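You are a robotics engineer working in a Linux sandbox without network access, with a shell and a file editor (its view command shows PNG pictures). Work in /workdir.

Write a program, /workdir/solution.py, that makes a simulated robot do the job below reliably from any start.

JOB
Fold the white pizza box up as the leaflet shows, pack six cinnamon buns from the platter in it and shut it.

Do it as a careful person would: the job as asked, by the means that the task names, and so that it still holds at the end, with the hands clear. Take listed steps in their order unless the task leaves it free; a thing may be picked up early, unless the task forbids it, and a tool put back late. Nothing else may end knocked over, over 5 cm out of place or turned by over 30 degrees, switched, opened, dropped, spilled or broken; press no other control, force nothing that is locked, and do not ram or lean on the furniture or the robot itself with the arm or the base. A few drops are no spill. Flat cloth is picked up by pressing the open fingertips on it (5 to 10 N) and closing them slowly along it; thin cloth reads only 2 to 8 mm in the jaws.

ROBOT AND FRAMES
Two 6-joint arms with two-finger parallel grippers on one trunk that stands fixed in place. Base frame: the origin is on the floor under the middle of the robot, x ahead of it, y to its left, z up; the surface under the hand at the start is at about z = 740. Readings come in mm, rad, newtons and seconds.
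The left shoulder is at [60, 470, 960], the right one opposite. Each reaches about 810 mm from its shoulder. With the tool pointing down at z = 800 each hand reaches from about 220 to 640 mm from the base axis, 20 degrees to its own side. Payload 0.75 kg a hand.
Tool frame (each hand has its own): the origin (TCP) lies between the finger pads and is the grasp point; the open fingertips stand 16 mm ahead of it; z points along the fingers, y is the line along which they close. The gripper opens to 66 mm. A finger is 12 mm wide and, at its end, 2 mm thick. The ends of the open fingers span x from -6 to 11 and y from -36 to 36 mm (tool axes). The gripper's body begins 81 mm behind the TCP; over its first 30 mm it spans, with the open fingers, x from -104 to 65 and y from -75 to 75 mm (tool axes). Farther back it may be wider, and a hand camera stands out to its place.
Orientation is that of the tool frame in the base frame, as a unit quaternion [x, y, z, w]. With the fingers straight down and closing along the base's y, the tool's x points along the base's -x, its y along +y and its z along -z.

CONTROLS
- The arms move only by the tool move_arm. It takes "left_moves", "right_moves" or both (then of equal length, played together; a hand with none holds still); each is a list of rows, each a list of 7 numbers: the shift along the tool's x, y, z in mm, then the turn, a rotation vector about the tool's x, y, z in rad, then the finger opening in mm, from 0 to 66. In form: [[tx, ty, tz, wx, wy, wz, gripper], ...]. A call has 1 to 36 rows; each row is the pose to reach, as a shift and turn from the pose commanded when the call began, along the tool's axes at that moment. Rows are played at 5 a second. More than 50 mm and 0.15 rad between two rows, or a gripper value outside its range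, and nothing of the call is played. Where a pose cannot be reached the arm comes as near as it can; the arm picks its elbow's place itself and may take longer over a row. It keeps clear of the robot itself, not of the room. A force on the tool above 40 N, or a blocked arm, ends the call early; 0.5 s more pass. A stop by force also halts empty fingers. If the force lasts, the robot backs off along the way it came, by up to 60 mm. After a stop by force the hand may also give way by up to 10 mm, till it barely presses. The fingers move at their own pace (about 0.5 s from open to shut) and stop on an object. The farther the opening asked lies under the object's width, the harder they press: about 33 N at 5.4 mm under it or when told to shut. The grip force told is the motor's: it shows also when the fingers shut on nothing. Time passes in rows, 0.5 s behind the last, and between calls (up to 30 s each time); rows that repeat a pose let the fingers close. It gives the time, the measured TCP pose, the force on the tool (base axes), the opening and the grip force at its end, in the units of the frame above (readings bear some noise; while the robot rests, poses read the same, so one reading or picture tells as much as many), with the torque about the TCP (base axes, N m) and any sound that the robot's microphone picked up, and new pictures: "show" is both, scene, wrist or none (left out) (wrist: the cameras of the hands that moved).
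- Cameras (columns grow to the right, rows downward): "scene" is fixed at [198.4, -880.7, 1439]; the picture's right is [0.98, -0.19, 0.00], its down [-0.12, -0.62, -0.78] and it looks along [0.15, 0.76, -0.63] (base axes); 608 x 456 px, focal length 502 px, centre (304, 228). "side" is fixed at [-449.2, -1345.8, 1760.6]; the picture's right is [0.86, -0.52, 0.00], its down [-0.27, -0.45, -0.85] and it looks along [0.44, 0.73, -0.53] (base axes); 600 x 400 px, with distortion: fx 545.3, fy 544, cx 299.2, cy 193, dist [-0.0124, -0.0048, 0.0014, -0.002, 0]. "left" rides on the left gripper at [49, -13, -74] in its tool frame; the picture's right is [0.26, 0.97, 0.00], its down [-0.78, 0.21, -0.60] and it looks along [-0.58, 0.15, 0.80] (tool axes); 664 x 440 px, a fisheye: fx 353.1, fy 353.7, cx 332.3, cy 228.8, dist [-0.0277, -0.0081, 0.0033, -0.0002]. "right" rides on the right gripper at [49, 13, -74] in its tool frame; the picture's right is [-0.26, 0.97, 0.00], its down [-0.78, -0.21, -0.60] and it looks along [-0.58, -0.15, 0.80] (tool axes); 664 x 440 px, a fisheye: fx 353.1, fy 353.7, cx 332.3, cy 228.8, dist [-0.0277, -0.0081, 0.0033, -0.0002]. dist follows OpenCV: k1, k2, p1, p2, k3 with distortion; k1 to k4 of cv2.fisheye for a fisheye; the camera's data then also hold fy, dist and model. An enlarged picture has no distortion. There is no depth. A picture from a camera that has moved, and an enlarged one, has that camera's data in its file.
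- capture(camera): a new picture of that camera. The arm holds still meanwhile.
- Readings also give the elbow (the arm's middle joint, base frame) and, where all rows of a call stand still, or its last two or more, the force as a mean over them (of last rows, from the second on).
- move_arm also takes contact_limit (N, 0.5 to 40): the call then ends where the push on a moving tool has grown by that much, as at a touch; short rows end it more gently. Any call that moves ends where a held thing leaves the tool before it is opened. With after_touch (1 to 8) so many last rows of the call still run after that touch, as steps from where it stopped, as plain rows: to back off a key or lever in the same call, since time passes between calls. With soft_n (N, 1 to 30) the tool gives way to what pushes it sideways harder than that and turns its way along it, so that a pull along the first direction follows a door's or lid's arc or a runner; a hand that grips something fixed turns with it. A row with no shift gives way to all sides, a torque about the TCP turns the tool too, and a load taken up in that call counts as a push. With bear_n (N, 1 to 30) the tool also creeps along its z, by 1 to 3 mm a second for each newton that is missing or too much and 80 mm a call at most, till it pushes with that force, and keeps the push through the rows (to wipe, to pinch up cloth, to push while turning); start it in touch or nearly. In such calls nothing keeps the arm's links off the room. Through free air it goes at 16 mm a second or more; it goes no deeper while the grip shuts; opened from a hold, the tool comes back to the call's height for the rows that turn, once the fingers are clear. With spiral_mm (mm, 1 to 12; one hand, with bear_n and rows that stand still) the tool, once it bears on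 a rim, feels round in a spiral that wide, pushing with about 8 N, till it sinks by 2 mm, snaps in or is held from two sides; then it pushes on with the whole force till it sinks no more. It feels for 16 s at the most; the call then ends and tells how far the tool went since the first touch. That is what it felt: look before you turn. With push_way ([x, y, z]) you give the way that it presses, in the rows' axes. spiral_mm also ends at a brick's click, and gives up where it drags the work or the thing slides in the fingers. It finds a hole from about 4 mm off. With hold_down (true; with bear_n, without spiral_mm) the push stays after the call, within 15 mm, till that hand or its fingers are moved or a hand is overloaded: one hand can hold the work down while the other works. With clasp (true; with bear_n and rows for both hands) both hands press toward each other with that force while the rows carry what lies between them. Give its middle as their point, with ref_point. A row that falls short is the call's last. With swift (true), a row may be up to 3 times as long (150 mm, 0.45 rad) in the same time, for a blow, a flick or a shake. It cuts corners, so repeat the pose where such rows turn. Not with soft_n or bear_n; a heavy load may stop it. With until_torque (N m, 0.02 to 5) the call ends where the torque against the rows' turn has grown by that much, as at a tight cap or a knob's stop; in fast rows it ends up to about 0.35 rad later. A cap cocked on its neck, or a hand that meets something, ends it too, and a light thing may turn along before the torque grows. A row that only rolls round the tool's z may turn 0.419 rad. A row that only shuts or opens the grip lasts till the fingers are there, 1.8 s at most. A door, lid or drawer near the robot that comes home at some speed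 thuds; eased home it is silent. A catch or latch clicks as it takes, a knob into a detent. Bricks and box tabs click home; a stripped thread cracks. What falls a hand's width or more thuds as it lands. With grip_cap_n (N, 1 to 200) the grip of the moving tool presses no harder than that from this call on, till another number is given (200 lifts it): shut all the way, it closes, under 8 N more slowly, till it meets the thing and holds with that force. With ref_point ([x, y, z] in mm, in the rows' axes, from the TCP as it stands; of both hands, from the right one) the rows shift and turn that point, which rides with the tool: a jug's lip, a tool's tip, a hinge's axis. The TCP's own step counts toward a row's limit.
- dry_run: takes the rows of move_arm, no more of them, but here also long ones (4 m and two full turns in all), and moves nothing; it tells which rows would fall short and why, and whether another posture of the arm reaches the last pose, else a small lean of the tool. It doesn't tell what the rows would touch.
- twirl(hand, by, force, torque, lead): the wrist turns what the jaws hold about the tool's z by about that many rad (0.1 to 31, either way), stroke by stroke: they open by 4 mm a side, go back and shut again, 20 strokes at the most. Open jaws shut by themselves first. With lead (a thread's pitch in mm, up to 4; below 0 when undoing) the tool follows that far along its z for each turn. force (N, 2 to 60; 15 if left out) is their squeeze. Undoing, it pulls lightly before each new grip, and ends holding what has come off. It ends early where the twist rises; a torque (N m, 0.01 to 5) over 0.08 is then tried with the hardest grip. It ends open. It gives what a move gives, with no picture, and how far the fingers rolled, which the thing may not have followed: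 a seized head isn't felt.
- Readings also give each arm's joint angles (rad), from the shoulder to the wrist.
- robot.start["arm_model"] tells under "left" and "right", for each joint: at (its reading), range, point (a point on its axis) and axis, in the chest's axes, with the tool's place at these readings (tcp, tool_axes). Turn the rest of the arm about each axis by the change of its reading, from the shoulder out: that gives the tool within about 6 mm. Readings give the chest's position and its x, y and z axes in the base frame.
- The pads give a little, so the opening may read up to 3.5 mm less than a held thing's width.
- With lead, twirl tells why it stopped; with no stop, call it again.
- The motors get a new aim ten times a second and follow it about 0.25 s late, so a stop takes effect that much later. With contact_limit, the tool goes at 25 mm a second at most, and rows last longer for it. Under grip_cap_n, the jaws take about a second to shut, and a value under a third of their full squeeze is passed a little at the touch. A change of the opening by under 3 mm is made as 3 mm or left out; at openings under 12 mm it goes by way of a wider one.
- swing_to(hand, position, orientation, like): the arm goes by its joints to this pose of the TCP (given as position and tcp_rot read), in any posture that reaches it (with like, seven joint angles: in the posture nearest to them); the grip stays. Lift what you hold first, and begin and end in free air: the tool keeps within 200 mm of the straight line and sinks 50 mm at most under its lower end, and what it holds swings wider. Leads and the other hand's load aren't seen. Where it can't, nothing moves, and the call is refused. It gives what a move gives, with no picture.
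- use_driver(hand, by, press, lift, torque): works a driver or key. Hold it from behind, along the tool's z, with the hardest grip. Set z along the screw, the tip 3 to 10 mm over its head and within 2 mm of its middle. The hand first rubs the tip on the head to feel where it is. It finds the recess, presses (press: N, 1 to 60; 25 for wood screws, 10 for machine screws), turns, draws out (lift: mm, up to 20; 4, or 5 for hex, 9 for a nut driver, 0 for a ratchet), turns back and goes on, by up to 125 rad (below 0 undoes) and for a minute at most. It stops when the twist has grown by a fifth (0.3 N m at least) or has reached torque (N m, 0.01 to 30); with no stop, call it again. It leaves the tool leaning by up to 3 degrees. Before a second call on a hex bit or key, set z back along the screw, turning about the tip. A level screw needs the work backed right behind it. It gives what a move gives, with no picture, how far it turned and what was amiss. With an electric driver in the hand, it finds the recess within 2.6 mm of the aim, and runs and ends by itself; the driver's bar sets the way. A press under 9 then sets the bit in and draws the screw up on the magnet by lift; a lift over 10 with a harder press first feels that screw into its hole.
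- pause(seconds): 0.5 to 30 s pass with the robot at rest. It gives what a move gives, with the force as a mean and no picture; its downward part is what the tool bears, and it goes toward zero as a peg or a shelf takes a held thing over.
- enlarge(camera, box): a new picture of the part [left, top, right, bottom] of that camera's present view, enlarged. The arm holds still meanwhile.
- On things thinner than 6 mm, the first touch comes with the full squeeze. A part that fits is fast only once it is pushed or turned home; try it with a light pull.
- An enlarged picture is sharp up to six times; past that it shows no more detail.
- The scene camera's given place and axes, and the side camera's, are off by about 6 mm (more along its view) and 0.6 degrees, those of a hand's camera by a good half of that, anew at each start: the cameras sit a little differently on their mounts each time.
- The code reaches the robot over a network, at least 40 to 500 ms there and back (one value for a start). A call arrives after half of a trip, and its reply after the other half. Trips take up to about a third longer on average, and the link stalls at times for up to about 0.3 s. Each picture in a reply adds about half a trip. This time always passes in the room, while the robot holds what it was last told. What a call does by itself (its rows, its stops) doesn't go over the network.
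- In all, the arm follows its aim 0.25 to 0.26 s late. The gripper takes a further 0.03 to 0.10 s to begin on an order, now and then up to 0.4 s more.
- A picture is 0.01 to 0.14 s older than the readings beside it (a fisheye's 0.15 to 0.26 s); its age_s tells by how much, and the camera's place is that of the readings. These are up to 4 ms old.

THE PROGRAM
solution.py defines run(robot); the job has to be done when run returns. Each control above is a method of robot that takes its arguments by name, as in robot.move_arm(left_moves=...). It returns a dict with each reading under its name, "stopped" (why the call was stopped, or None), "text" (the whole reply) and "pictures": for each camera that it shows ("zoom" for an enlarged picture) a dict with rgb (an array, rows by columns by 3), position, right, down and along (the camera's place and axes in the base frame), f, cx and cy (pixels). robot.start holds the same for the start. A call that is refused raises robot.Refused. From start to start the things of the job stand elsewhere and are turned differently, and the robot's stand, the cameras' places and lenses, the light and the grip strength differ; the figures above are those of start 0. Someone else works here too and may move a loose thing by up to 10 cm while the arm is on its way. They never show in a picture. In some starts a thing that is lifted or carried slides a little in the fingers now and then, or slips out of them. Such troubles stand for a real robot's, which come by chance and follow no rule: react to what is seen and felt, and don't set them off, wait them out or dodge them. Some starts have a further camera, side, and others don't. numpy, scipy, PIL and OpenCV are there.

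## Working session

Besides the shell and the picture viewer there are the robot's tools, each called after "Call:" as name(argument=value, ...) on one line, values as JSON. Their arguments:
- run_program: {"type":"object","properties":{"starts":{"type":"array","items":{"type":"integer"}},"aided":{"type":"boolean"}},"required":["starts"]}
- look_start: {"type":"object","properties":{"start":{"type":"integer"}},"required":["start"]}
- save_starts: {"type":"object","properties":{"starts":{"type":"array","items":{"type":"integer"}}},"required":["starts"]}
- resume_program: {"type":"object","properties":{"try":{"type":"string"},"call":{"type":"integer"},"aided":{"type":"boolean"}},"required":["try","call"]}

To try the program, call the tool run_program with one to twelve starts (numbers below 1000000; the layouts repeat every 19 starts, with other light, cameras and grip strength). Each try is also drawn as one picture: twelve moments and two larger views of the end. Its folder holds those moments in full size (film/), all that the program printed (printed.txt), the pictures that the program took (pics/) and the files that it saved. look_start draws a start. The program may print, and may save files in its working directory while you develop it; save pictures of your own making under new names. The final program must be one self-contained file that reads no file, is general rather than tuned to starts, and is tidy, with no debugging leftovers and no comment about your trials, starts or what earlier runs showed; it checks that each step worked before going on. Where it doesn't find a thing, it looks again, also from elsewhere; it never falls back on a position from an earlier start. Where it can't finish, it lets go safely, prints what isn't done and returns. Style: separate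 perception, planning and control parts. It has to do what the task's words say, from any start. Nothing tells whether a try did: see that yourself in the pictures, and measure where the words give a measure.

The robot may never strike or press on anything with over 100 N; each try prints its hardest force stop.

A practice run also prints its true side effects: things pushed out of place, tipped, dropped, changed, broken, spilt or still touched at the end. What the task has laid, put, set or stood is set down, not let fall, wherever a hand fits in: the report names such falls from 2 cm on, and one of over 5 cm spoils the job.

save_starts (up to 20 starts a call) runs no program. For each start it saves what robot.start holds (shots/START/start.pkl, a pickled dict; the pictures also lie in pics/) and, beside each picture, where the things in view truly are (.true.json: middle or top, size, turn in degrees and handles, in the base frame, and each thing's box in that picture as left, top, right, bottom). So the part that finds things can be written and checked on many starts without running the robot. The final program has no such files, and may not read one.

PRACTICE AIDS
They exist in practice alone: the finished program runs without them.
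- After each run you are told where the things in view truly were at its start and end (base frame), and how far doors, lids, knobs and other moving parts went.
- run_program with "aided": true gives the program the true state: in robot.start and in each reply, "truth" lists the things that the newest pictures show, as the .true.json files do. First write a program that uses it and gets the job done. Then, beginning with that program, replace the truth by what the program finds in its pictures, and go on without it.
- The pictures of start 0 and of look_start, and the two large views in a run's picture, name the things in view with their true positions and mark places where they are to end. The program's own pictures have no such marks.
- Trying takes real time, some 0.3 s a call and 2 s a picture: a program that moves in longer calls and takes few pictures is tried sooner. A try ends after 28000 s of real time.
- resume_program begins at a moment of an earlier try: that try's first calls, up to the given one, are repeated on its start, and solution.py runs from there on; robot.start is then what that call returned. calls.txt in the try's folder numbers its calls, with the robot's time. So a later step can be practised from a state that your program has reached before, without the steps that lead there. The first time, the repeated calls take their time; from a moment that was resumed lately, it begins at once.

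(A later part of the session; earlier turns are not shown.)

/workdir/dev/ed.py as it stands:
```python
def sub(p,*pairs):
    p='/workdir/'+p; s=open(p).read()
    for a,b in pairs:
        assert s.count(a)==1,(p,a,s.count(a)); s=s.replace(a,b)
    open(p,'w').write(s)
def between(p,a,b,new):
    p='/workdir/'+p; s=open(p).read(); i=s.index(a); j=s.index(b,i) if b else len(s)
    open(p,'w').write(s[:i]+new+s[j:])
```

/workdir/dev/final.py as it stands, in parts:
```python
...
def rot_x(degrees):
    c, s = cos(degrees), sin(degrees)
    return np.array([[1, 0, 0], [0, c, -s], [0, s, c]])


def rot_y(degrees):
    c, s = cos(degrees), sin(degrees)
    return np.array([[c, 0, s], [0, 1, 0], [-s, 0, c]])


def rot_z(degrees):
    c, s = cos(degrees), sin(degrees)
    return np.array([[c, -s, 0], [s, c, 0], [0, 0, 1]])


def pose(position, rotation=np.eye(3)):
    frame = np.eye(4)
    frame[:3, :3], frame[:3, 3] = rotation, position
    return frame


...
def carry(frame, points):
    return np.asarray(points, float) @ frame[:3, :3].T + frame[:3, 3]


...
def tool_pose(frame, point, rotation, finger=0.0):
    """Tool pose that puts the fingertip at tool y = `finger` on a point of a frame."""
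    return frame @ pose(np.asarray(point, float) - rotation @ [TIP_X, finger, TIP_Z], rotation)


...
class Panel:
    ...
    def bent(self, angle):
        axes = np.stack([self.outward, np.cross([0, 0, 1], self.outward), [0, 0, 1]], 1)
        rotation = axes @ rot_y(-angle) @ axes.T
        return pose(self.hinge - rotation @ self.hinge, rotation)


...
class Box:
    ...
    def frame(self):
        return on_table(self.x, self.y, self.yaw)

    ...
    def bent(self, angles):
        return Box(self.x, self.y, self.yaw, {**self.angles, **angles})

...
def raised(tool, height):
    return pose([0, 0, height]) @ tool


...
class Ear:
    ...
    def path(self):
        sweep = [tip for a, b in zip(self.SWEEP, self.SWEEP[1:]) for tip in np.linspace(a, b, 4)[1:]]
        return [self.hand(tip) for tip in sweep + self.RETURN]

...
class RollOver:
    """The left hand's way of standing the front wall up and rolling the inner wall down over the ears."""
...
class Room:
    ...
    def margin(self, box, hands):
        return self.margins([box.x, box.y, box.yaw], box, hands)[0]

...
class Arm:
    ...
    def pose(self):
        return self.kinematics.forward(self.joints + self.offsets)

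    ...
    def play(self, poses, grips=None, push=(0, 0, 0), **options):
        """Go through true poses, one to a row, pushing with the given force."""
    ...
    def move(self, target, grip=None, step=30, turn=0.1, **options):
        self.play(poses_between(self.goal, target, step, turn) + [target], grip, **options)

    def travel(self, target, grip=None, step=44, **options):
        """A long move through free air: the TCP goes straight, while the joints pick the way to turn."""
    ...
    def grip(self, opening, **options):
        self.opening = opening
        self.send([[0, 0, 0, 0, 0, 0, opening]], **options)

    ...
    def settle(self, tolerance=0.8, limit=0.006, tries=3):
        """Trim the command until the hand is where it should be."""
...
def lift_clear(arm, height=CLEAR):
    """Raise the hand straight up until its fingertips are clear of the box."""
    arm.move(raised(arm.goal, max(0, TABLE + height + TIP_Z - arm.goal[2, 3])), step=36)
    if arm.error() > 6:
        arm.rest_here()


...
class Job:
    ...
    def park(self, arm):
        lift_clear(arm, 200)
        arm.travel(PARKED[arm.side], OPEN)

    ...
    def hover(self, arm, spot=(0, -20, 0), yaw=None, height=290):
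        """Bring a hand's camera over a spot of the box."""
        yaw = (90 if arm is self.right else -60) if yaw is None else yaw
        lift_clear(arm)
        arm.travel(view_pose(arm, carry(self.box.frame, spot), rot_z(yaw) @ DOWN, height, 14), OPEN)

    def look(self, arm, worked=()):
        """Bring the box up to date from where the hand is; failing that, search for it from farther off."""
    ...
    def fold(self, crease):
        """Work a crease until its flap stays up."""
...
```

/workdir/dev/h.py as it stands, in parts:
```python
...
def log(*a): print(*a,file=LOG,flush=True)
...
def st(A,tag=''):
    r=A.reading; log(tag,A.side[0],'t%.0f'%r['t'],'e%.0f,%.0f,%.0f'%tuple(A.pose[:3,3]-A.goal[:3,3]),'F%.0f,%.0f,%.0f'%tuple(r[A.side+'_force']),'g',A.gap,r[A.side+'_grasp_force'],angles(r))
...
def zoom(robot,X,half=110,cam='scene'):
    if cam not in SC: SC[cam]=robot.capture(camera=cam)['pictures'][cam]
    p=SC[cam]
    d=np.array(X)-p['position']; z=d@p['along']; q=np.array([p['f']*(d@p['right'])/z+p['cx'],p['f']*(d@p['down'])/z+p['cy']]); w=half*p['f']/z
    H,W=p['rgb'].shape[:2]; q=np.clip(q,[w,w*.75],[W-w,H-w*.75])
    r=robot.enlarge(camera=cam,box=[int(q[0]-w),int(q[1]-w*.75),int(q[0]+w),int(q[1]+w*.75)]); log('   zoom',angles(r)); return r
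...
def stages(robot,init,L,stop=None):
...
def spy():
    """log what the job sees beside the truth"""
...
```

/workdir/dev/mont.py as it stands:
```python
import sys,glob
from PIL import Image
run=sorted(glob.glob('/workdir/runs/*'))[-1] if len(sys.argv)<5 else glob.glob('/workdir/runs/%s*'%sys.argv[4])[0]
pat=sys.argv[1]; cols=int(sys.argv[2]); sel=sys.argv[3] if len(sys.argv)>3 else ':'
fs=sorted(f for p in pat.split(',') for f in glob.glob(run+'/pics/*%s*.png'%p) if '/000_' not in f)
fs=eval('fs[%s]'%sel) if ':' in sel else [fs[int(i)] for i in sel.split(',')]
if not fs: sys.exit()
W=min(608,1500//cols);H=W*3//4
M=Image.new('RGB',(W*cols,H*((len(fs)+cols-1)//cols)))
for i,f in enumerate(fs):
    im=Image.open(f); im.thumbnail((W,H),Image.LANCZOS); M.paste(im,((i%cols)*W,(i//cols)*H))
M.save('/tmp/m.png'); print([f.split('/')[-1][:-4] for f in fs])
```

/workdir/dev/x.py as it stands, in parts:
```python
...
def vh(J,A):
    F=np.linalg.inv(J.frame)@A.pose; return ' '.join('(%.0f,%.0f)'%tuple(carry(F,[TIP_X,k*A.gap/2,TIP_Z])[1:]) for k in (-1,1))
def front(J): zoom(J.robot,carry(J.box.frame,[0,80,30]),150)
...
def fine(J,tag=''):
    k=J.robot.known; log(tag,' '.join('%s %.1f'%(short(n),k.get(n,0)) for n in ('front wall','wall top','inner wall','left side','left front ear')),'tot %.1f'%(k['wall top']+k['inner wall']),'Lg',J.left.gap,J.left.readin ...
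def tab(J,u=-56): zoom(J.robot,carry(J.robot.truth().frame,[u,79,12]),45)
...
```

View /tmp/m.png

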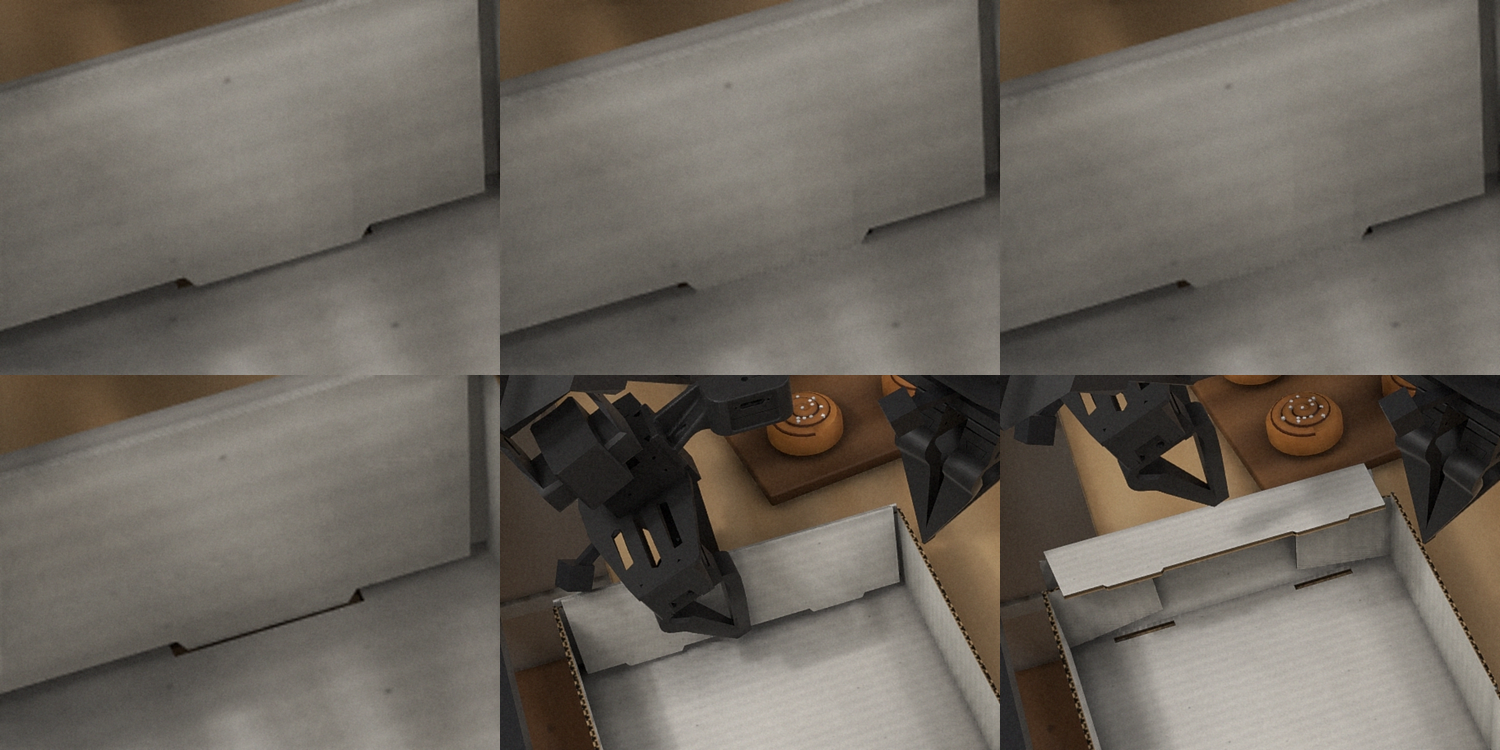

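```bash
cd /workdir
cat >> dev/x.py <<'E'
def seat2(J):
    R,L=J.right,J.left; J.robot.verbose=False
    v=carry(np.linalg.inv(J.frame)@L.pose,[TIP_X,0,TIP_Z])[1]
    T=J.frame@tool_pose(np.eye(4),[82,v-4,58],rot_y(18)@rot_z(35)@DOWN)
    R.travel(raised(T,20)); R.move(raised(T,6)); R.settle(1)
    for F in (12,15,18,21,24,26):
        L.grip(14); R.play([raised(T,-F/8)]*3,0,(0,0,-F)); fine(J,'push %d %.0f '%(F,R.reading['right_force'][2])+vh(J,R))
        L.grip(0,grip_cap_n=200); fine(J,'close')
    L.grip(14); L.reading=J.robot.pause(seconds=1); R.reading=L.reading; fine(J,'open '+vh(J,R)); tab(J,56)
    R.move(raised(T,20)); R.travel(raised(pose([0,-90,0])@T,50)); fine(J,'off')
def release(J):
    L=J.left; L.grip(24); fine(J,'open'); lift_clear(L); fine(J,'up'); front(J)
E
```

```text
(no output)
```

Call:
resume_program(try="052_start12", call=557, aided=true)

```text
start 12: the program ran to its end; ended at 1063 s after 34 calls; force stops 0; side effects: buns box front is still touched; buns box inner is still touched; buns box right dust is still touched; buns box left side is still touched; picture: runs/055_start12/film.png
truly, at the start (base frame, mm): white pizza box middle [437.0, -230.0, 741.0], turned -178.0 degrees; cinnamon bun middle [392.0, 38.0, 762.0], turned 165.0 degrees; white pizza box inside top [437.0, -231.0, 743.0], turned -178.0 degrees; cinnamon bun middle [561.0, 63.0, 762.0], turned 73.0 degrees; cinnamon bun middle [477.0, 50.0, 762.0], turned -61.0 degrees; cinnamon bun middle [548.0, 146.0, 762.0], turned 6.0 degrees; cinnamon bun middle [380.0, 121.0, 762.0], turned 98.0 degrees; cinnamon bun middle [464.0, 133.0, 762.0], turned -128.0 degrees; white pizza box right front ear middle [305.0, -122.0, 741.0], turned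 to -0.0 degrees (shut 90.0, open 0.0); white pizza box right side middle [309.0, -234.0, 741.0], turned to 0.0 degrees (shut 90.0, open 0.0); white pizza box front wall middle [433.0, -116.0, 741.0], turned to -0.0 degrees (shut 90.0, open 0.0); white pizza box wall top middle [432.0, -86.0, 741.0], turned to -0.0 degrees (shut 90.0, open 0.0); white pizza box inner wall middle [431.0, -57.0, 741.0], turned to -0.0 degrees (shut 90.0, open 0.0); white pizza box right back ear middle [314.0, -347.0, 741.0], turned to 0.0 degrees (shut 90.0, open 0.0); white pizza box back wall middle [441.0, -343.0, 741.0], turned to -0.0 degrees (shut 90.0, open 0.0); platter middle [470.0, 92.0, 745.0], turned -82.0 degrees
truly, at the end (base frame, mm): white pizza box middle [312.0, -157.0, 809.0], turned -179.0 degrees; cinnamon bun middle [392.0, 38.0, 762.0], turned 165.0 degrees; white pizza box inside top [312.0, -159.0, 810.0], turned -179.0 degrees; cinnamon bun middle [561.0, 63.0, 762.0], turned 73.0 degrees; cinnamon bun middle [477.0, 50.0, 762.0], turned -61.0 degrees; cinnamon bun middle [548.0, 146.0, 762.0], turned 6.0 degrees; cinnamon bun middle [380.0, 121.0, 762.0], turned 98.0 degrees; cinnamon bun middle [464.0, 133.0, 762.0], turned -128.0 degrees; white pizza box inner wall middle [312.0, -97.0, 861.0], turned to 108.0 degrees (shut 90.0, open 0.0); white pizza box front wall middle [312.0, -80.0, 858.0], turned to 88.7 degrees (shut 90.0, open 0.0); white pizza box wall top middle [313.0, -89.0, 885.0], turned to 48.3 degrees (shut 90.0, open 0.0); white pizza box left side middle [415.0, -162.0, 831.0], turned to 87.8 degrees (shut 90.0, open 0.0); white pizza box right front ear middle [239.0, -85.0, 860.0], turned to 89.5 degrees (shut 90.0, open 0.0);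 white pizza box left front ear middle [385.0, -82.0, 855.0], turned to 89.5 degrees (shut 90.0, open 0.0); white pizza box left back ear middle [417.0, -270.0, 802.0], turned to -0.7 degrees (shut 90.0, open 0.0); white pizza box right side middle [210.0, -166.0, 838.0], turned to 87.8 degrees (shut 90.0, open 0.0)
truly, parts that move: white pizza box right front ear turns from 90 (shut) to 0 (open) degrees: -0 at the start, -0 to 89.5 on the way, 89.5 at the end; white pizza box right side turns from 90 (shut) to 0 (open) degrees: 0 at the start, 0 to 88.3 on the way, 87.8 at the end; white pizza box front wall turns from 90 (shut) to 0 (open) degrees: -0 at the start, -0 to 90.5 on the way, 88.7 at the end; white pizza box wall top turns from 90 (shut) to 0 (open) degrees: -0 at the start, -0 to 69.6 on the way, 48.3 at the end; white pizza box inner wall turns from 90 (shut) to 0 (open) degrees: -0 at the start, -0 to 119 on the way, 108 at the end; white pizza box right back ear turns from 90 (shut) to 0 (open) degrees: 0 at the start, -3 to 0 on the way, -3 at the end; white pizza box back wall turns from 90 (shut) to 0 (open) degrees: -0 at the start, -0.1 to 2.2 on the way, 2.2 at the end; white pizza box left side turns from 90 (shut) to 0 (open) degrees: 88.3 at the start, 87.8 to 88.3 on the way, 87.8 at the end
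```

```bash
cd /workdir; dev/L 40; python3 dev/mont.py zoom 3
```

```text
runs/055_start12
== seat2
push 12 15 (82,60) (82,60) fw 90.2 wt 60.5 iw 116.1 ls 88.0 lfe 90.0 tot 176.6 Lg 13.6 0.0
close fw 90.3 wt 62.7 iw 117.0 ls 88.1 lfe 90.0 tot 179.7 Lg 8.0 32.6
push 15 19 (82,60) (82,60) fw 90.1 wt 63.3 iw 114.2 ls 88.1 lfe 90.0 tot 177.5 Lg 13.6 0.1
close fw 90.2 wt 64.9 iw 115.0 ls 88.1 lfe 90.0 tot 179.9 Lg 8.0 33.4
push 18 21 (82,59) (82,59) fw 90.5 wt 65.0 iw 113.0 ls 88.1 lfe 90.0 tot 178.0 Lg 14.0 0.0
close fw 90.2 wt 68.1 iw 111.9 ls 88.3 lfe 90.0 tot 180.0 Lg 8.2 33.3
push 21 26 (82,59) (82,59) fw 90.2 wt 67.7 iw 110.2 ls 88.2 lfe 90.0 tot 177.9 Lg 13.6 0.3
close fw 90.3 wt 69.4 iw 110.7 ls 88.3 lfe 90.0 tot 180.1 Lg 8.2 33.1
push 24 30 (82,59) (82,59) fw 90.2 wt 68.9 iw 109.4 ls 88.3 lfe 90.0 tot 178.3 Lg 14.0 0.1
close fw 90.3 wt 69.2 iw 110.8 ls 88.3 lfe 90.0 tot 180.0 Lg 8.2 32.5
push 26 34 (82,59) (82,59) fw 90.3 wt 68.8 iw 109.1 ls 88.3 lfe 90.0 tot 177.9 Lg 14.0 0.0
close fw 90.3 wt 69.6 iw 110.4 ls 88.3 lfe 90.0 tot 180.0 Lg 8.4 33.6
open (82,59) (82,59) fw 90.4 wt 69.6 iw 109.2 ls 88.3 lfe 90.0 tot 178.8 Lg 14.0 0.0
   zoom [309 -171 741 0 t0] fw 90 iw 109 lfe 90 ls 88 rs 88 wt 70
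off fw 90.1 wt 62.1 iw 115.2 ls 88.1 lfe 89.7 tot 177.3 Lg 14.0 0.0
CKPT seat2 call 587 t1058 real 56 [309 -171 741 0 t0] fw 90 iw 116 lfe 90 ls 88 rs 88 wt 62
== release
open fw 90.1 wt 60.3 iw 115.7 ls 88.0 lfe 89.7 tot 176.0 Lg 23.0 0.2
up fw 88.8 wt 48.3 iw 108.7 ls 87.8 lfe 89.5 tot 157.0 Lg 24.0 0.8
   zoom [312 -157 809 1 t15] bw 2 fw 89 iw 108 ls 88 rfe 90 rs 88 wt 48
CKPT release call 591 t1063 real 7 [312 -157 809 1 t15] bw 2 fw 89 iw 108 ls 88 rfe 90 rs 88 wt 48
['652_zoom', '658_zoom']
```

```bash
cd /workdir; cat >> dev/x.py <<'E'
def seat2(J):
    R,L=J.right,J.left; J.robot.verbose=False
    v=carry(np.linalg.inv(J.frame)@L.pose,[TIP_X,0,TIP_Z])[1]
    T=J.frame@tool_pose(np.eye(4),[82,v-4,58],rot_y(18)@rot_z(35)@DOWN)
    R.travel(raised(T,20)); R.move(raised(T,6)); R.settle(1)
    def press(F): R.play([raised(T,-F/8)]*3,0,(0,0,-F)); fine(J,'push %d %.0f '%(F,R.reading['right_force'][2])+vh(J,R))
    L.grip(15)
    L.play([J.frame@tool_pose(np.eye(4),[-15,v,5],rot_x(2.5)@DOWN@rot_y(-25))]*3,15,(0,0,-16)); fine(J,'lean')
    for F in (15,18):
        L.grip(15); press(F)
        L.grip(0,grip_cap_n=11); L.reading=J.robot.pause(seconds=.5); fine(J,'close')
    with contextlib.suppress(Stopped):
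        for F in (22,25,28): press(F)
    tab(J,56)
    L.grip(15); L.reading=J.robot.pause(seconds=1); R.reading=L.reading; fine(J,'open '+vh(J,R)); tab(J,56)
    R.move(raised(T,20)); R.travel(raised(pose([0,-90,0])@T,50)); fine(J,'off')
def release(J):
    L=J.left; L.grip(24); fine(J,'open'); front(J)
E
```

```text
(no output)
```

Call:
resume_program(try="052_start12", call=557, aided=true)

```text
start 12: the program ran to its end; ended at 1056 s after 29 calls; force stops 0; side effects: buns box is still touched; buns box inner is still touched; picture: runs/056_start12/film.png
truly, at the start (base frame, mm): white pizza box middle [437.0, -230.0, 741.0], turned -178.0 degrees; cinnamon bun middle [392.0, 38.0, 762.0], turned 165.0 degrees; white pizza box inside top [437.0, -231.0, 743.0], turned -178.0 degrees; cinnamon bun middle [561.0, 63.0, 762.0], turned 73.0 degrees; cinnamon bun middle [477.0, 50.0, 762.0], turned -61.0 degrees; cinnamon bun middle [548.0, 146.0, 762.0], turned 6.0 degrees; cinnamon bun middle [380.0, 121.0, 762.0], turned 98.0 degrees; cinnamon bun middle [464.0, 133.0, 762.0], turned -128.0 degrees; white pizza box right front ear middle [305.0, -122.0, 741.0], turned to -0.0 degrees (shut 90.0, open 0.0); white pizza box right side middle [309.0, -234.0, 741.0], turned to 0.0 degrees (shut 90.0, open 0.0); white pizza box front wall middle [433.0, -116.0, 741.0], turned to -0.0 degrees (shut 90.0, open 0.0); white pizza box wall top middle [432.0, -86.0, 741.0], turned to -0.0 degrees (shut 90.0, open 0.0); white pizza box inner wall middle [431.0, -57.0, 741.0], turned to -0.0 degrees (shut 90.0, open 0.0); white pizza box right back ear middle [314.0, -347.0, 741.0], turned to 0.0 degrees (shut 90.0, open 0.0); white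 pizza box back wall middle [441.0, -343.0, 741.0], turned to -0.0 degrees (shut 90.0, open 0.0); platter middle [470.0, 92.0, 745.0], turned -82.0 degrees
truly, at the end (base frame, mm): white pizza box middle [310.0, -174.0, 741.0], turned -179.0 degrees; cinnamon bun middle [392.0, 38.0, 762.0], turned 165.0 degrees; white pizza box inside top [310.0, -175.0, 743.0], turned -179.0 degrees; cinnamon bun middle [561.0, 63.0, 762.0], turned 73.0 degrees; cinnamon bun middle [477.0, 50.0, 762.0], turned -61.0 degrees; cinnamon bun middle [548.0, 146.0, 762.0], turned 6.0 degrees; cinnamon bun middle [380.0, 121.0, 762.0], turned 98.0 degrees; cinnamon bun middle [464.0, 133.0, 762.0], turned -128.0 degrees; white pizza box front wall middle [309.0, -87.0, 768.0], turned to 90.2 degrees (shut 90.0, open 0.0); white pizza box inner wall middle [309.0, -95.0, 772.0], turned to 116.7 degrees (shut 90.0, open 0.0); white pizza box wall top middle [309.0, -90.0, 796.0], turned to 59.6 degrees (shut 90.0, open 0.0); white pizza box right front ear middle [236.0, -91.0, 769.0], turned to 89.7 degrees (shut 90.0, open 0.0); white pizza box left front ear middle [382.0, -90.0, 769.0], turned to 89.7 degrees (shut 90.0, open 0.0); white pizza box left side middle [412.0, -173.0, 768.0], turned to 88.0 degrees (shut 90.0, open 0.0); white pizza box right side middle [207.0, -175.0, 768.0], turned to 88.0 degrees (shut 90.0, open 0.0); white pizza box left back ear middle [414.0, -285.0, 768.0], turned to -0.7 degrees (shut 90.0, open 0.0)
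truly, parts that move: white pizza box right front ear turns from 90 (shut) to 0 (open) degrees: -0 at the start, -0 to 89.7 on the way, 89.7 at the end; white pizza box right side turns from 90 (shut) to 0 (open) degrees: 0 at the start, 0 to 88.3 on the way, 88 at the end; white pizza box front wall turns from 90 (shut) to 0 (open) degrees: -0 at the start, -0 to 90.5 on the way, 90.2 at the end; white pizza box wall top turns from 90 (shut) to 0 (open) degrees: -0 at the start, -0 to 68.7 on the way, 59.6 at the end; white pizza box inner wall turns from 90 (shut) to 0 (open) degrees: -0 at the start, -0 to 119 on the way, 116.7 at the end; white pizza box right back ear turns from 90 (shut) to 0 (open) degrees: 0 at the start, -3 to 0 on the way, -3 at the end; white pizza box back wall turns from 90 (shut) to 0 (open) degrees: -0 at the start, -0 to -0 on the way, 0 at the end; white pizza box left side turns from 90 (shut) to 0 (open) degrees: 88.3 at the start, 88 to 88.3 on the way, 88 at the end
```

```bash
cd /workdir; dev/L 40; python3 dev/mont.py zoom 3
```

```text
runs/056_start12
== seat2
lean fw 90.3 wt 57.5 iw 118.6 ls 88.2 lfe 90.0 tot 176.1 Lg 14.4 0.0
push 15 19 (82,60) (82,60) fw 90.2 wt 62.1 iw 114.4 ls 88.0 lfe 90.0 tot 176.5 Lg 14.4 0.1
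close fw 90.5 wt 64.2 iw 114.2 ls 88.1 lfe 90.0 tot 178.4 Lg 10.4 11.9
push 18 21 (82,59) (82,59) fw 90.4 wt 65.2 iw 112.1 ls 88.1 lfe 90.0 tot 177.3 Lg 14.6 0.1
close fw 90.5 wt 66.6 iw 111.8 ls 88.2 lfe 90.0 tot 178.4 Lg 10.4 9.9
push 22 27 (82,59) (82,59) fw 90.5 wt 67.4 iw 111.1 ls 88.2 lfe 90.0 tot 178.5 Lg 10.4 9.9
push 25 31 (82,59) (82,59) fw 90.5 wt 68.5 iw 110.0 ls 88.3 lfe 90.0 tot 178.5 Lg 10.4 9.9
push 28 37 (82,59) (82,59) fw 90.5 wt 68.6 iw 110.0 ls 88.3 lfe 90.0 tot 178.6 Lg 10.4 9.9
   zoom [310 -171 741 1 t0] fw 90 iw 110 lfe 90 ls 88 rs 88 wt 69
open (82,59) (82,59) fw 90.4 wt 68.7 iw 109.8 ls 88.3 lfe 89.9 tot 178.5 Lg 14.6 0.1
   zoom [310 -171 741 1 t0] fw 90 iw 110 lfe 90 ls 88 rs 88 wt 69
off fw 90.2 wt 61.3 iw 116.2 ls 88.0 lfe 89.8 tot 177.5 Lg 14.6 0.1
CKPT seat2 call 583 t1053 real 49 [309 -172 741 0 t0] fw 90 iw 116 lfe 90 ls 88 rs 88 wt 61
== release
open fw 90.2 wt 59.6 iw 116.7 ls 88.0 lfe 89.7 tot 176.3 Lg 22.6 0.0
   zoom [310 -174 741 1 t0] fw 90 iw 117 lfe 90 ls 88 rfe 90 rs 88 wt 60
CKPT release call 586 t1056 real 4 [310 -174 741 1 t0] fw 90 iw 117 lfe 90 ls 88 rfe 90 rs 88 wt 60
['645_zoom', '648_zoom', '653_zoom']
```

```bash
cd /workdir; cat >> dev/x.py <<'E'
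def seat2(J):
    R,L=J.right,J.left; J.robot.verbose=False
    v=carry(np.linalg.inv(J.frame)@L.pose,[TIP_X,0,TIP_Z])[1]
    T=J.frame@tool_pose(np.eye(4),[82,v-4,58],rot_y(18)@rot_z(35)@DOWN)
    R.travel(raised(T,20)); R.move(raised(T,6)); R.settle(1)
    def press(F): R.play([raised(T,-F/8)]*3,0,(0,0,-F)); fine(J,'push %d %.0f '%(F,R.reading['right_force'][2])+vh(J,R))
    press(14); L.grip(15)
    L.play([J.frame@tool_pose(np.eye(4),[-15,v,14],rot_x(2)@DOWN@rot_y(-25))]*3,15); fine(J,'lean '+vh(J,L))
    for F in (16,):
        press(F)
        L.grip(0,grip_cap_n=9); L.reading=J.robot.pause(seconds=.5); fine(J,'close')
    with contextlib.suppress(Stopped):
        for F in (20,23,26,28): press(F)
    tab(J,56)
    L.grip(15); L.reading=J.robot.pause(seconds=1); R.reading=L.reading; fine(J,'open '+vh(J,R)); tab(J,56)
    R.move(raised(T,20)); R.travel(raised(pose([0,-90,0])@T,50)); fine(J,'off')
E
```

```text
(no output)
```

Call:
resume_program(try="052_start12", call=557, aided=true)

```text
start 12: the program ran to its end; ended at 1054 s after 26 calls; force stops 0; side effects: none; picture: runs/057_start12/film.png
truly, at the start (base frame, mm): white pizza box middle [437.0, -230.0, 741.0], turned -178.0 degrees; cinnamon bun middle [392.0, 38.0, 762.0], turned 165.0 degrees; white pizza box inside top [437.0, -231.0, 743.0], turned -178.0 degrees; cinnamon bun middle [561.0, 63.0, 762.0], turned 73.0 degrees; cinnamon bun middle [477.0, 50.0, 762.0], turned -61.0 degrees; cinnamon bun middle [548.0, 146.0, 762.0], turned 6.0 degrees; cinnamon bun middle [380.0, 121.0, 762.0], turned 98.0 degrees; cinnamon bun middle [464.0, 133.0, 762.0], turned -128.0 degrees; white pizza box right front ear middle [305.0, -122.0, 741.0], turned to -0.0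 degrees (shut 90.0, open 0.0); white pizza box right side middle [309.0, -234.0, 741.0], turned to 0.0 degrees (shut 90.0, open 0.0); white pizza box front wall middle [433.0, -116.0, 741.0], turned to -0.0 degrees (shut 90.0, open 0.0); white pizza box wall top middle [432.0, -86.0, 741.0], turned to -0.0 degrees (shut 90.0, open 0.0); white pizza box inner wall middle [431.0, -57.0, 741.0], turned to -0.0 degrees (shut 90.0, open 0.0); white pizza box right back ear middle [314.0, -347.0, 741.0], turned to 0.0 degrees (shut 90.0, open 0.0); white pizza box back wall middle [441.0, -343.0, 741.0], turned to -0.0 degrees (shut 90.0, open 0.0); platter middle [470.0, 92.0, 745.0], turned -82.0 degrees
truly, at the end (base frame, mm): white pizza box middle [309.0, -173.0, 742.0], turned -179.0 degrees; cinnamon bun middle [392.0, 38.0, 762.0], turned 165.0 degrees; white pizza box inside top [309.0, -175.0, 743.0], turned -179.0 degrees; cinnamon bun middle [561.0, 63.0, 762.0], turned 73.0 degrees; cinnamon bun middle [477.0, 50.0, 762.0], turned -61.0 degrees; cinnamon bun middle [548.0, 146.0, 762.0], turned 6.0 degrees; cinnamon bun middle [380.0, 121.0, 762.0], turned 98.0 degrees; cinnamon bun middle [464.0, 133.0, 762.0], turned -128.0 degrees; white pizza box front wall middle [307.0, -86.0, 768.0], turned to 89.5 degrees (shut 90.0, open 0.0); white pizza box inner wall middle [307.0, -93.0, 769.0], turned to 95.1 degrees (shut 90.0, open 0.0); white pizza box wall top middle [307.0, -89.0, 795.0], turned to 84.1 degrees (shut 90.0, open 0.0); white pizza box right front ear middle [235.0, -91.0, 768.0], turned to 89.6 degrees (shut 90.0, open 0.0); white pizza box left front ear middle [380.0, -88.0, 768.0], turned to 89.6 degrees (shut 90.0, open 0.0); white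 pizza box left side middle [411.0, -170.0, 768.0], turned to 89.0 degrees (shut 90.0, open 0.0); white pizza box right side middle [208.0, -175.0, 768.0], turned to 89.0 degrees (shut 90.0, open 0.0); white pizza box left back ear middle [415.0, -283.0, 768.0], turned to -0.7 degrees (shut 90.0, open 0.0)
truly, parts that move: white pizza box right front ear turns from 90 (shut) to 0 (open) degrees: -0 at the start, -0 to 89.6 on the way, 89.6 at the end; white pizza box right side turns from 90 (shut) to 0 (open) degrees: 0 at the start, 0 to 89 on the way, 89 at the end; white pizza box front wall turns from 90 (shut) to 0 (open) degrees: -0 at the start, -0 to 90.5 on the way, 89.5 at the end; white pizza box wall top turns from 90 (shut) to 0 (open) degrees: -0 at the start, -0 to 84.8 on the way, 84.1 at the end; white pizza box inner wall turns from 90 (shut) to 0 (open) degrees: -0 at the start, -0 to 119 on the way, 95.1 at the end; white pizza box right back ear turns from 90 (shut) to 0 (open) degrees: 0 at the start, -3 to 0 on the way, -3 at the end; white pizza box back wall turns from 90 (shut) to 0 (open) degrees: -0 at the start, -0.1 to -0 on the way, -0 at the end; white pizza box left side turns from 90 (shut) to 0 (open) degrees: 88.3 at the start, 88.1 to 89 on the way, 89 at the end
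```

```bash
cd /workdir; dev/L 40; python3 dev/mont.py zoom 3
```

```text
runs/057_start12
== seat2
push 14 19 (80,61) (80,61) fw 90.3 wt 62.9 iw 116.0 ls 88.1 lfe 90.0 tot 178.9 Lg 11.0 17.7
lean (75,15) (90,15) fw 89.6 wt 65.8 iw 108.0 ls 88.1 lfe 90.0 tot 173.8 Lg 14.8 0.5
push 16 20 (81,61) (81,61) fw 89.6 wt 66.2 iw 107.3 ls 88.1 lfe 90.0 tot 173.5 Lg 14.8 0.5
close fw 90.0 wt 69.9 iw 110.1 ls 88.3 lfe 90.0 tot 180.0 Lg 8.8 9.6
push 20 26 (80,60) (80,60) fw 90.0 wt 70.0 iw 110.1 ls 88.3 lfe 90.0 tot 180.1 Lg 8.8 9.6
push 23 32 (80,60) (80,60) fw 90.0 wt 70.8 iw 109.3 ls 88.4 lfe 90.0 tot 180.1 Lg 8.8 9.6
push 26 33 (80,60) (80,60) fw 90.0 wt 72.5 iw 107.7 ls 88.4 lfe 90.0 tot 180.2 Lg 8.8 9.6
push 28 38 (80,60) (80,60) fw 90.1 wt 74.7 iw 105.6 ls 88.6 lfe 90.0 tot 180.3 Lg 8.8 9.6
   zoom [311 -172 742 2 t0] fw 90 iw 104 lfe 90 ls 89 rs 89 wt 76
  . 575 l t1044 F-5,14,3 g 14.8 0.1  ['heard: click, click'] [311 -171 742 2 t0] fw 90 iw 98 lfe 90 ls 89 rs 89 wt 83
open (79,59) (79,59) fw 90.2 wt 84.5 iw 96.0 ls 89.0 lfe 89.7 tot 180.5 Lg 14.8 0.1
   zoom [311 -171 742 2 t0] fw 90 iw 96 lfe 90 ls 89 rs 89 wt 85
off fw 89.5 wt 84.1 iw 95.1 ls 89.0 lfe 89.6 tot 179.2 Lg 14.8 0.1
CKPT seat2 call 580 t1050 real 57 [309 -173 742 1 t0] fw 90 iw 95 lfe 90 ls 89 rs 89 wt 84
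== release
open fw 89.5 wt 84.1 iw 95.1 ls 89.0 lfe 89.6 tot 179.2 Lg 23.8 0.1
   zoom [309 -173 742 1 t0] fw 90 iw 95 lfe 90 ls 89 rfe 90 rs 89 wt 84
CKPT release call 583 t1054 real 3 [309 -173 742 1 t0] fw 90 iw 95 lfe 90 ls 89 rfe 90 rs 89 wt 84
['642_zoom', '645_zoom', '650_zoom']
```

```bash
cd /workdir
cat >> dev/x.py <<'E'
def ltruth(J): J.box=J.box.bent({**RollOver.LOCKED})
FIX=tool_pose(np.eye(4),[-5,50,CARD],rot_x(-22)@DOWN@rot_y(-15),-25)
def fixture(J):
    L=J.left; T=J.frame@FIX; L.travel(raised(T,CLEAR),50); L.move(T); L.play([T]*2,push=(0,0,-18)); st(L,'fix')
def bears(J):
    R,L=J.right,J.left; J.robot.verbose=False; L.grip(50); lift_clear(L); ltruth(J); L.travel(raised(J.frame@FIX,160))
    J.hover(R,(0,-60,0),0); J.look(R); fixture(J)
    for s,name in ((1,'left back ear'),(-1,'right back ear')):
        def at(a,r=40,h=34): return J.frame@tool_pose(np.eye(4),[s*(HALF_WIDTH-r*sin(a)),-83.7-r*cos(a),h],rot_x(15)@DOWN)
        log('margin',J.room.margin(J.box,[(R,np.linalg.inv(J.frame)@at(-40))]))
        R.travel(raised(at(-40),80),0,grip_cap_n=20); R.move(at(-40)); st(R,'down')
        R.play([at(a) for a in range(-30,131,10)]); st(R,'130')
        for a in (138,144):
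            R.play([at(a)]*2); st(R,'%d'%a)
        R.play([at(a) for a in range(130,50,-12)]); st(R,'back'); lift_clear(R)
    J.hover(R,(0,-100,0),0); J.look(R,['left back ear','right back ear']); zoom(J.robot,carry(J.box.frame,[0,-60,30]),170)
    lift_clear(L); J.park(L)
def flaps(J):
    for c in LID_FLAPS: c.goal=88; c.overfold=172; J.fold(c)
    zoom(J.robot,carry(J.box.frame,[0,-160,30]),220)
E
cat > solution.py <<'E'
import sys; sys.path.insert(0,'/workdir/dev')
from x import *
spy()
def run(robot): stages(robot,Job,[('release',release),('bears',bears),('flaps',flaps)])
E
```

```text
(no output)
```

Call:
resume_program(try="057_start12", call=583, aided=true)

```text
start 12: the program ran to its end; ended at 1068 s after 11 calls; force stops 1, the hardest at 40 N; side effects: none; picture: runs/058_start12/film.png
truly, at the start (base frame, mm): white pizza box middle [437.0, -230.0, 741.0], turned -178.0 degrees; cinnamon bun middle [392.0, 38.0, 762.0], turned 165.0 degrees; white pizza box inside top [437.0, -231.0, 743.0], turned -178.0 degrees; cinnamon bun middle [561.0, 63.0, 762.0], turned 73.0 degrees; cinnamon bun middle [477.0, 50.0, 762.0], turned -61.0 degrees; cinnamon bun middle [548.0, 146.0, 762.0], turned 6.0 degrees; cinnamon bun middle [380.0, 121.0, 762.0], turned 98.0 degrees; cinnamon bun middle [464.0, 133.0, 762.0], turned -128.0 degrees; white pizza box right front ear middle [305.0, -122.0, 741.0], turned to -0.0 degrees (shut 90.0, open 0.0); white pizza box right side middle [309.0, -234.0, 741.0], turned to 0.0 degrees (shut 90.0, open 0.0); white pizza box front wall middle [433.0, -116.0, 741.0], turned to -0.0 degrees (shut 90.0, open 0.0); white pizza box wall top middle [432.0, -86.0, 741.0], turned to -0.0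 degrees (shut 90.0, open 0.0); white pizza box inner wall middle [431.0, -57.0, 741.0], turned to -0.0 degrees (shut 90.0, open 0.0); white pizza box right back ear middle [314.0, -347.0, 741.0], turned to 0.0 degrees (shut 90.0, open 0.0); white pizza box back wall middle [441.0, -343.0, 741.0], turned to -0.0 degrees (shut 90.0, open 0.0); platter middle [470.0, 92.0, 745.0], turned -82.0 degrees
truly, at the end (base frame, mm): white pizza box middle [309.0, -173.0, 742.0], turned -179.0 degrees; cinnamon bun middle [392.0, 38.0, 762.0], turned 165.0 degrees; white pizza box inside top [309.0, -175.0, 743.0], turned -179.0 degrees; cinnamon bun middle [561.0, 63.0, 762.0], turned 73.0 degrees; cinnamon bun middle [477.0, 50.0, 762.0], turned -61.0 degrees; cinnamon bun middle [548.0, 146.0, 762.0], turned 6.0 degrees; cinnamon bun middle [380.0, 121.0, 762.0], turned 98.0 degrees; cinnamon bun middle [464.0, 133.0, 762.0], turned -128.0 degrees; white pizza box inner wall middle [307.0, -93.0, 769.0], turned to 95.1 degrees (shut 90.0, open 0.0); white pizza box front wall middle [307.0, -86.0, 768.0], turned to 89.5 degrees (shut 90.0, open 0.0); white pizza box wall top middle [307.0, -89.0, 795.0], turned to 84.1 degrees (shut 90.0, open 0.0); white pizza box right front ear middle [235.0, -91.0, 768.0], turned to 89.6 degrees (shut 90.0, open 0.0); white pizza box left front ear middle [380.0, -88.0, 768.0], turned to 89.6 degrees (shut 90.0, open 0.0); white pizza box right side middle [208.0, -175.0, 768.0], turned to 89.0 degrees (shut 90.0, open 0.0); white pizza box left side middle [411.0, -170.0, 768.0], turned to 89.0 degrees (shut 90.0, open 0.0); white pizza box back wall middle [312.0, -286.0, 741.0], turned to -0.0 degrees (shut 90.0, open 0.0)
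truly, parts that move: white pizza box right front ear turns from 90 (shut) to 0 (open) degrees: -0 at the start, -0 to 89.6 on the way, 89.6 at the end; white pizza box right side turns from 90 (shut) to 0 (open) degrees: 0 at the start, 0 to 89 on the way, 89 at the end; white pizza box front wall turns from 90 (shut) to 0 (open) degrees: -0 at the start, -0 to 90.5 on the way, 89.5 at the end; white pizza box wall top turns from 90 (shut) to 0 (open) degrees: -0 at the start, -0 to 84.8 on the way, 84.1 at the end; white pizza box inner wall turns from 90 (shut) to 0 (open) degrees: -0 at the start, -0 to 119 on the way, 95.1 at the end; white pizza box right back ear turns from 90 (shut) to 0 (open) degrees: 0 at the start, -3 to 0 on the way, -3 at the end; white pizza box back wall turns from 90 (shut) to 0 (open) degrees: -0 at the start, -0.1 to -0 on the way, -0 at the end; white pizza box left side turns from 90 (shut) to 0 (open) degrees: 88.3 at the start, 88.1 to 89 on the way, 89 at the end
```

```bash
cd /workdir; dev/L 80 | sed -E 's/fw 90 //; s/iw 9[0-9] //; s/[lr]fe 90 //g; s/wt 8[0-9]//'; python3 dev/mont.py zoom 3
```

```text
runs/058_start12
== bears
look 589 r t1062 [309 -173 1] d3,-2,0 z-0.2 a0.0,-0.0 wt 90/84 iw 90/95
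  . 592 l t1067 F0,-1,1 g 50.0 0.5 stopped in row 2 (left hand): the force on the tool passed its limit at 40 N (the readings are from   [309 -173 742
    ~~^^^^^^^^^^^^^^^^^^^^^^^^
  File "/workdir/dev/final.py", line 1014, in play
    steps = steps[self.send(rows, **options):]
                  ~~~~~~~~~^^^^^^^^^^^^^^^^^
  File "/workdir/dev/final.py", line 999, in send
    raise Stopped(why)
final.Stopped: stopped in row 2 (left hand): the force on the tool passed its limit at 40 N (the readings are from after the stop); the commanded pose

   zoom [309 -173 742 1 t0] ls 89 rs 89 
['663_zoom']
```

```bash
cd /workdir; python3 - <<'E'
import sys; sys.path.insert(0,'dev')
from ed import *
sub('dev/x.py',("FIX=tool_pose(np.eye(4),[-5,50,CARD],rot_x(-22)@DOWN@rot_y(-15),-25)","FIX=tool_pose(np.eye(4),[-5,30,CARD+1],rot_x(-22)@DOWN@rot_y(-15))"),("L.travel(raised(T,CLEAR),50); L.move(T); L.play","L.travel(raised(T,CLEAR),0,grip_cap_n=20); L.move(T); L.play"))
E
```

```text
(no output)
```

Call:
resume_program(try="057_start12", call=583, aided=true)

```text
start 12: the program ran to its end; ended at 1466 s after 214 calls; force stops 0; side effects: none; picture: runs/059_start12/film.png
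truly, at the start (base frame, mm): white pizza box middle [437.0, -230.0, 741.0], turned -178.0 degrees; cinnamon bun middle [392.0, 38.0, 762.0], turned 165.0 degrees; white pizza box inside top [437.0, -231.0, 743.0], turned -178.0 degrees; cinnamon bun middle [561.0, 63.0, 762.0], turned 73.0 degrees; cinnamon bun middle [477.0, 50.0, 762.0], turned -61.0 degrees; cinnamon bun middle [548.0, 146.0, 762.0], turned 6.0 degrees; cinnamon bun middle [380.0, 121.0, 762.0], turned 98.0 degrees; cinnamon bun middle [464.0, 133.0, 762.0], turned -128.0 degrees; white pizza box right front ear middle [305.0, -122.0, 741.0], turned to -0.0 degrees (shut 90.0, open 0.0); white pizza box right side middle [309.0, -234.0, 741.0], turned to 0.0 degrees (shut 90.0, open 0.0); white pizza box front wall middle [433.0, -116.0, 741.0], turned to -0.0 degrees (shut 90.0, open 0.0); white pizza box wall top middle [432.0, -86.0, 741.0], turned to -0.0 degrees (shut 90.0, open 0.0); white pizza box inner wall middle [431.0, -57.0, 741.0], turned to -0.0 degrees (shut 90.0, open 0.0); white pizza box right back ear middle [314.0, -347.0, 741.0], turned to 0.0 degrees (shut 90.0, open 0.0); white pizza box back wall middle [441.0, -343.0, 741.0], turned to -0.0 degrees (shut 90.0, open 0.0); platter middle [470.0, 92.0, 745.0], turned -82.0 degrees
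truly, at the end (base frame, mm): white pizza box middle [298.0, -134.0, 742.0], turned 177.0 degrees; cinnamon bun middle [392.0, 38.0, 762.0], turned 165.0 degrees; white pizza box inside top [298.0, -136.0, 743.0], turned 177.0 degrees; cinnamon bun middle [561.0, 63.0, 762.0], turned 73.0 degrees; cinnamon bun middle [477.0, 50.0, 762.0], turned -61.0 degrees; cinnamon bun middle [548.0, 146.0, 762.0], turned 6.0 degrees; cinnamon bun middle [380.0, 121.0, 762.0], turned 98.0 degrees; cinnamon bun middle [464.0, 133.0, 762.0], turned -128.0 degrees; white pizza box left lid wing middle [403.0, -365.0, 742.0], turned to 1.4 degrees (shut 90.0, open 0.0); white pizza box lid flap middle [282.0, -436.0, 764.0], turned to 92.2 degrees (shut 90.0, open 0.0); white pizza box lid middle [286.0, -355.0, 741.0], turned to 0.0 degrees (shut 90.0, open 0.0); white pizza box left back ear middle [366.0, -223.0, 769.0], turned to 86.1 degrees (shut 90.0, open 0.0); white pizza box back wall middle [292.0, -247.0, 742.0], turned to -0.0 degrees (shut 90.0, open 0.0); white pizza box left side middle [400.0, -140.0, 768.0], turned to 88.9 degrees (shut 90.0, open 0.0); white pizza box right lid wing middle [168.0, -352.0, 742.0], turned to 0.1 degrees (shut 90.0, open 0.0); white pizza box right back ear middle [189.0, -241.0, 768.0], turned to -3.0 degrees (shut 90.0, open 0.0)
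truly, parts that move: white pizza box right front ear turns from 90 (shut) to 0 (open) degrees: -0 at the start, -0 to 89.6 on the way, 89.6 at the end; white pizza box right side turns from 90 (shut) to 0 (open) degrees: 0 at the start, 0 to 89 on the way, 89 at the end; white pizza box front wall turns from 90 (shut) to 0 (open) degrees: -0 at the start, -0 to 89.5 on the way, 89.5 at the end; white pizza box wall top turns from 90 (shut) to 0 (open) degrees: -0 at the start, -0 to 84.1 on the way, 84.1 at the end; white pizza box inner wall turns from 90 (shut) to 0 (open) degrees: -0 at the start, -0 to 95.1 on the way, 95.1 at the end; white pizza box right back ear turns from 90 (shut) to 0 (open) degrees: 0 at the start, -3 to 0 on the way, -3 at the end; white pizza box back wall turns from 90 (shut) to 0 (open) degrees: -0 at the start, -0 to -0 on the way, -0 at the end; white pizza box left side turns from 90 (shut) to 0 (open) degrees: 89 at the start, 88.9 to 89 on the way, 88.9 at the end
```

```bash
cd /workdir; cat > dev/M <<'E'
#!/bin/bash
/workdir/dev/L ${1:-80} | sed -E 's/fw (89|90) //; s/iw 9[0-9] //; s/[lr]fe (89|90) //g; s/ wt 8[0-9]( |$)/ /; s/[lr]s (89|90) ?//g; s/wt 90\/8[0-9]//; s/iw 90\/9[0-9]//' | grep -v '^ *[~^]*$' | grep -v '^  File\|^    [a-z]'
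E
chmod +x dev/M; dev/M; python3 dev/mont.py zoom 3
```

```text
runs/059_start12
== bears
look 589 r t1062 [309 -173 1] d2,-3,0 z-0.2 a0.0,0.0  
fix l t1067 e-1,-2,2 F-1,3,20 g 0.0 0.0 [309 -173 741 1 t0] rbe -3 
margin 47.3249056722191
down r t1071 e1,0,-1 F2,2,4 g 0.0 0.0 [310 -173 741 1 t0] 
130 r t1075 e1,-2,-1 F-8,-6,4 g 0.0 0.0 [310 -173 741 1 t0] lbe 147 
138 r t1076 e-0,-1,-1 F-8,-6,3 g 0.0 0.1 [310 -173 741 1 t0] lbe 156 
144 r t1078 e-1,-1,-1 F-8,-6,3 g 0.0 0.1 [310 -173 741 1 t0] lbe 161 
back r t1080 e2,2,-0 F-3,-2,1 g 0.0 0.1 [310 -173 741 1 t0] lbe 87 
margin -57.700564866376936
down r t1085 e-0,2,46 F1,1,4 g 0.0 0.1 [310 -173 741 2 t0] rbe -3 
130 r t1089 e-1,-0,43 F-5,-6,1 g 0.0 0.1 [310 -173 741 2 t0] rbe -3 
138 r t1090 e-1,-0,43 F-3,-5,1 g 0.0 0.0 [310 -173 741 2 t0] rbe -3 
144 r t1091 e0,0,44 F5,3,-5 g 0.0 0.1 [310 -173 741 2 t0] rbe -3 
back r t1094 e3,3,45 F6,6,-4 g 0.0 0.0 [310 -173 741 2 t0] rbe -3 
   LOST
look 612 r t1104 [310 -173 2] d2,-1,-1 z-0.1 a0.0,0.0   rbe -3/-3 lbe 87/87
   zoom [310 -173 741 2 t0] lbe 87 
CKPT bears call 618 t1114 real 77 [309 -170 742 2 t0] lbe 87 rbe -3 
== flaps
look 620 r t1117 [309 -170 2] d2,-3,-1 z0.1 a0.0,0.0 
   down e-0.3,0.6,-0.1 F17 h-0.3,2.9
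   top tilt 54 g 42 lf 56
look 635 r t1148 [310 -165 1] d1,-5,-0 z0.3 a0.0,0.0 lf 27/24
   down e-0.5,1.4,-0.7 F18 h-0.1,2.5
   top tilt 54 g 35 lf 85
look 650 r t1173 [311 -157 0] d1,-4,-0 z0.2 a0.0,0.0 lf 42/42
   down e0.8,1.1,-0.7 F16 h0.2,2.5
   top tilt 28 g 3 lf 112
look 663 r t1195 [308 -147 0] d2,-4,-0 z0.3 a0.0,0.0 lf 58/58
   down e0.1,0.6,-0.5 F14 h0.1,2.7
   top tilt 42 g 9 lf 158
look 673 r t1213 [308 -142 0] d2,-4,-0 z-0.0 a-0.0,-0.0 lf 83/83
   down e1.1,0.7,-0.3 F15 h0.4,2.7
  . 680 r t1226 F1,1,-0 g 9.2 8.8 stopped in row 14 (right hand): the held thing left the tool; the commanded pose is now the measured  [308 -143 742 
   top tilt 42 g 9 lf 163
look 684 r t1233 [308 -136 1] d2,-3,-1 z0.1 a0.0,0.0 lf 92/92
look 686 r t1237 [308 -136 1] d4,-1,-1 z-0.2 a0.0,0.0 
   down e1.8,2.0,0.9 F16 h0.6,3.2
   top tilt 16 g 30 llw 0
look 698 r t1262 [306 -136 0] d3,-2,-1 z-0.3 a0.0,0.0 llw 10/0
   down e0.3,1.9,0.9 F17 h0.9,3.3
   top tilt 41 g 0 llw 0
look 712 r t1287 [306 -136 -1] d3,-2,-0 z-0.3 a0.0,0.0 llw 2/0
   down e0.9,1.2,0.9 F15 h0.5,3.1
   top tilt 16 g 28 llw 0
look 724 r t1313 [304 -136 -1] d3,-2,-1 z0.1 a0.0,0.1 llw 10/0
   down e1.4,1.5,0.9 F16 h1.7,3.2
   top tilt 16 g 30 llw 1
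look 736 r t1338 [302 -136 -1] d3,-2,-1 z-0.4 a0.0,0.0 llw 5/1
   down e2.0,1.7,1.3 F16 h1.7,3.4
   top tilt 16 g 30 llw 1
look 748 r t1363 [300 -136 -2] d3,-1,-1 z-0.3 a0.0,0.0 llw 9/1
   down e-0.4,1.6,1.0 F19 h1.5,3.3
   top tilt 16 g 29 llw 1
look 760 r t1388 [299 -135 -2] d3,-2,-1 z-0.1 a0.0,0.1 llw 4/1
   down e-0.1,1.0,0.6 F18 h1.0,3.1
   top tilt 16 g 30 llw 1
look 772 r t1414 [298 -135 -3] d3,-2,-0 z-0.3 a0.0,0.0 llw 9/1
   down e-0.3,1.3,0.7 F18 h1.0,3.1
   top tilt 16 g 29 llw 1
look 784 r t1440 [298 -135 -3] d3,-1,-1 z-0.0 a0.0,0.0 llw 5/1
   down e-2.2,-0.1,0.5 F20 h0.9,3.3
   top tilt 16 g 32 llw 1
look 796 r t1465 [298 -134 -3] d3,-2,-1 z-0.3 a0.0,0.0 llw 6/1
final.Failed: the left lid wing would not stay up
   zoom [298 -134 742 -3 t0] lbe 86 lf 92 rbe -3
['684_zoom', '872_zoom']
```

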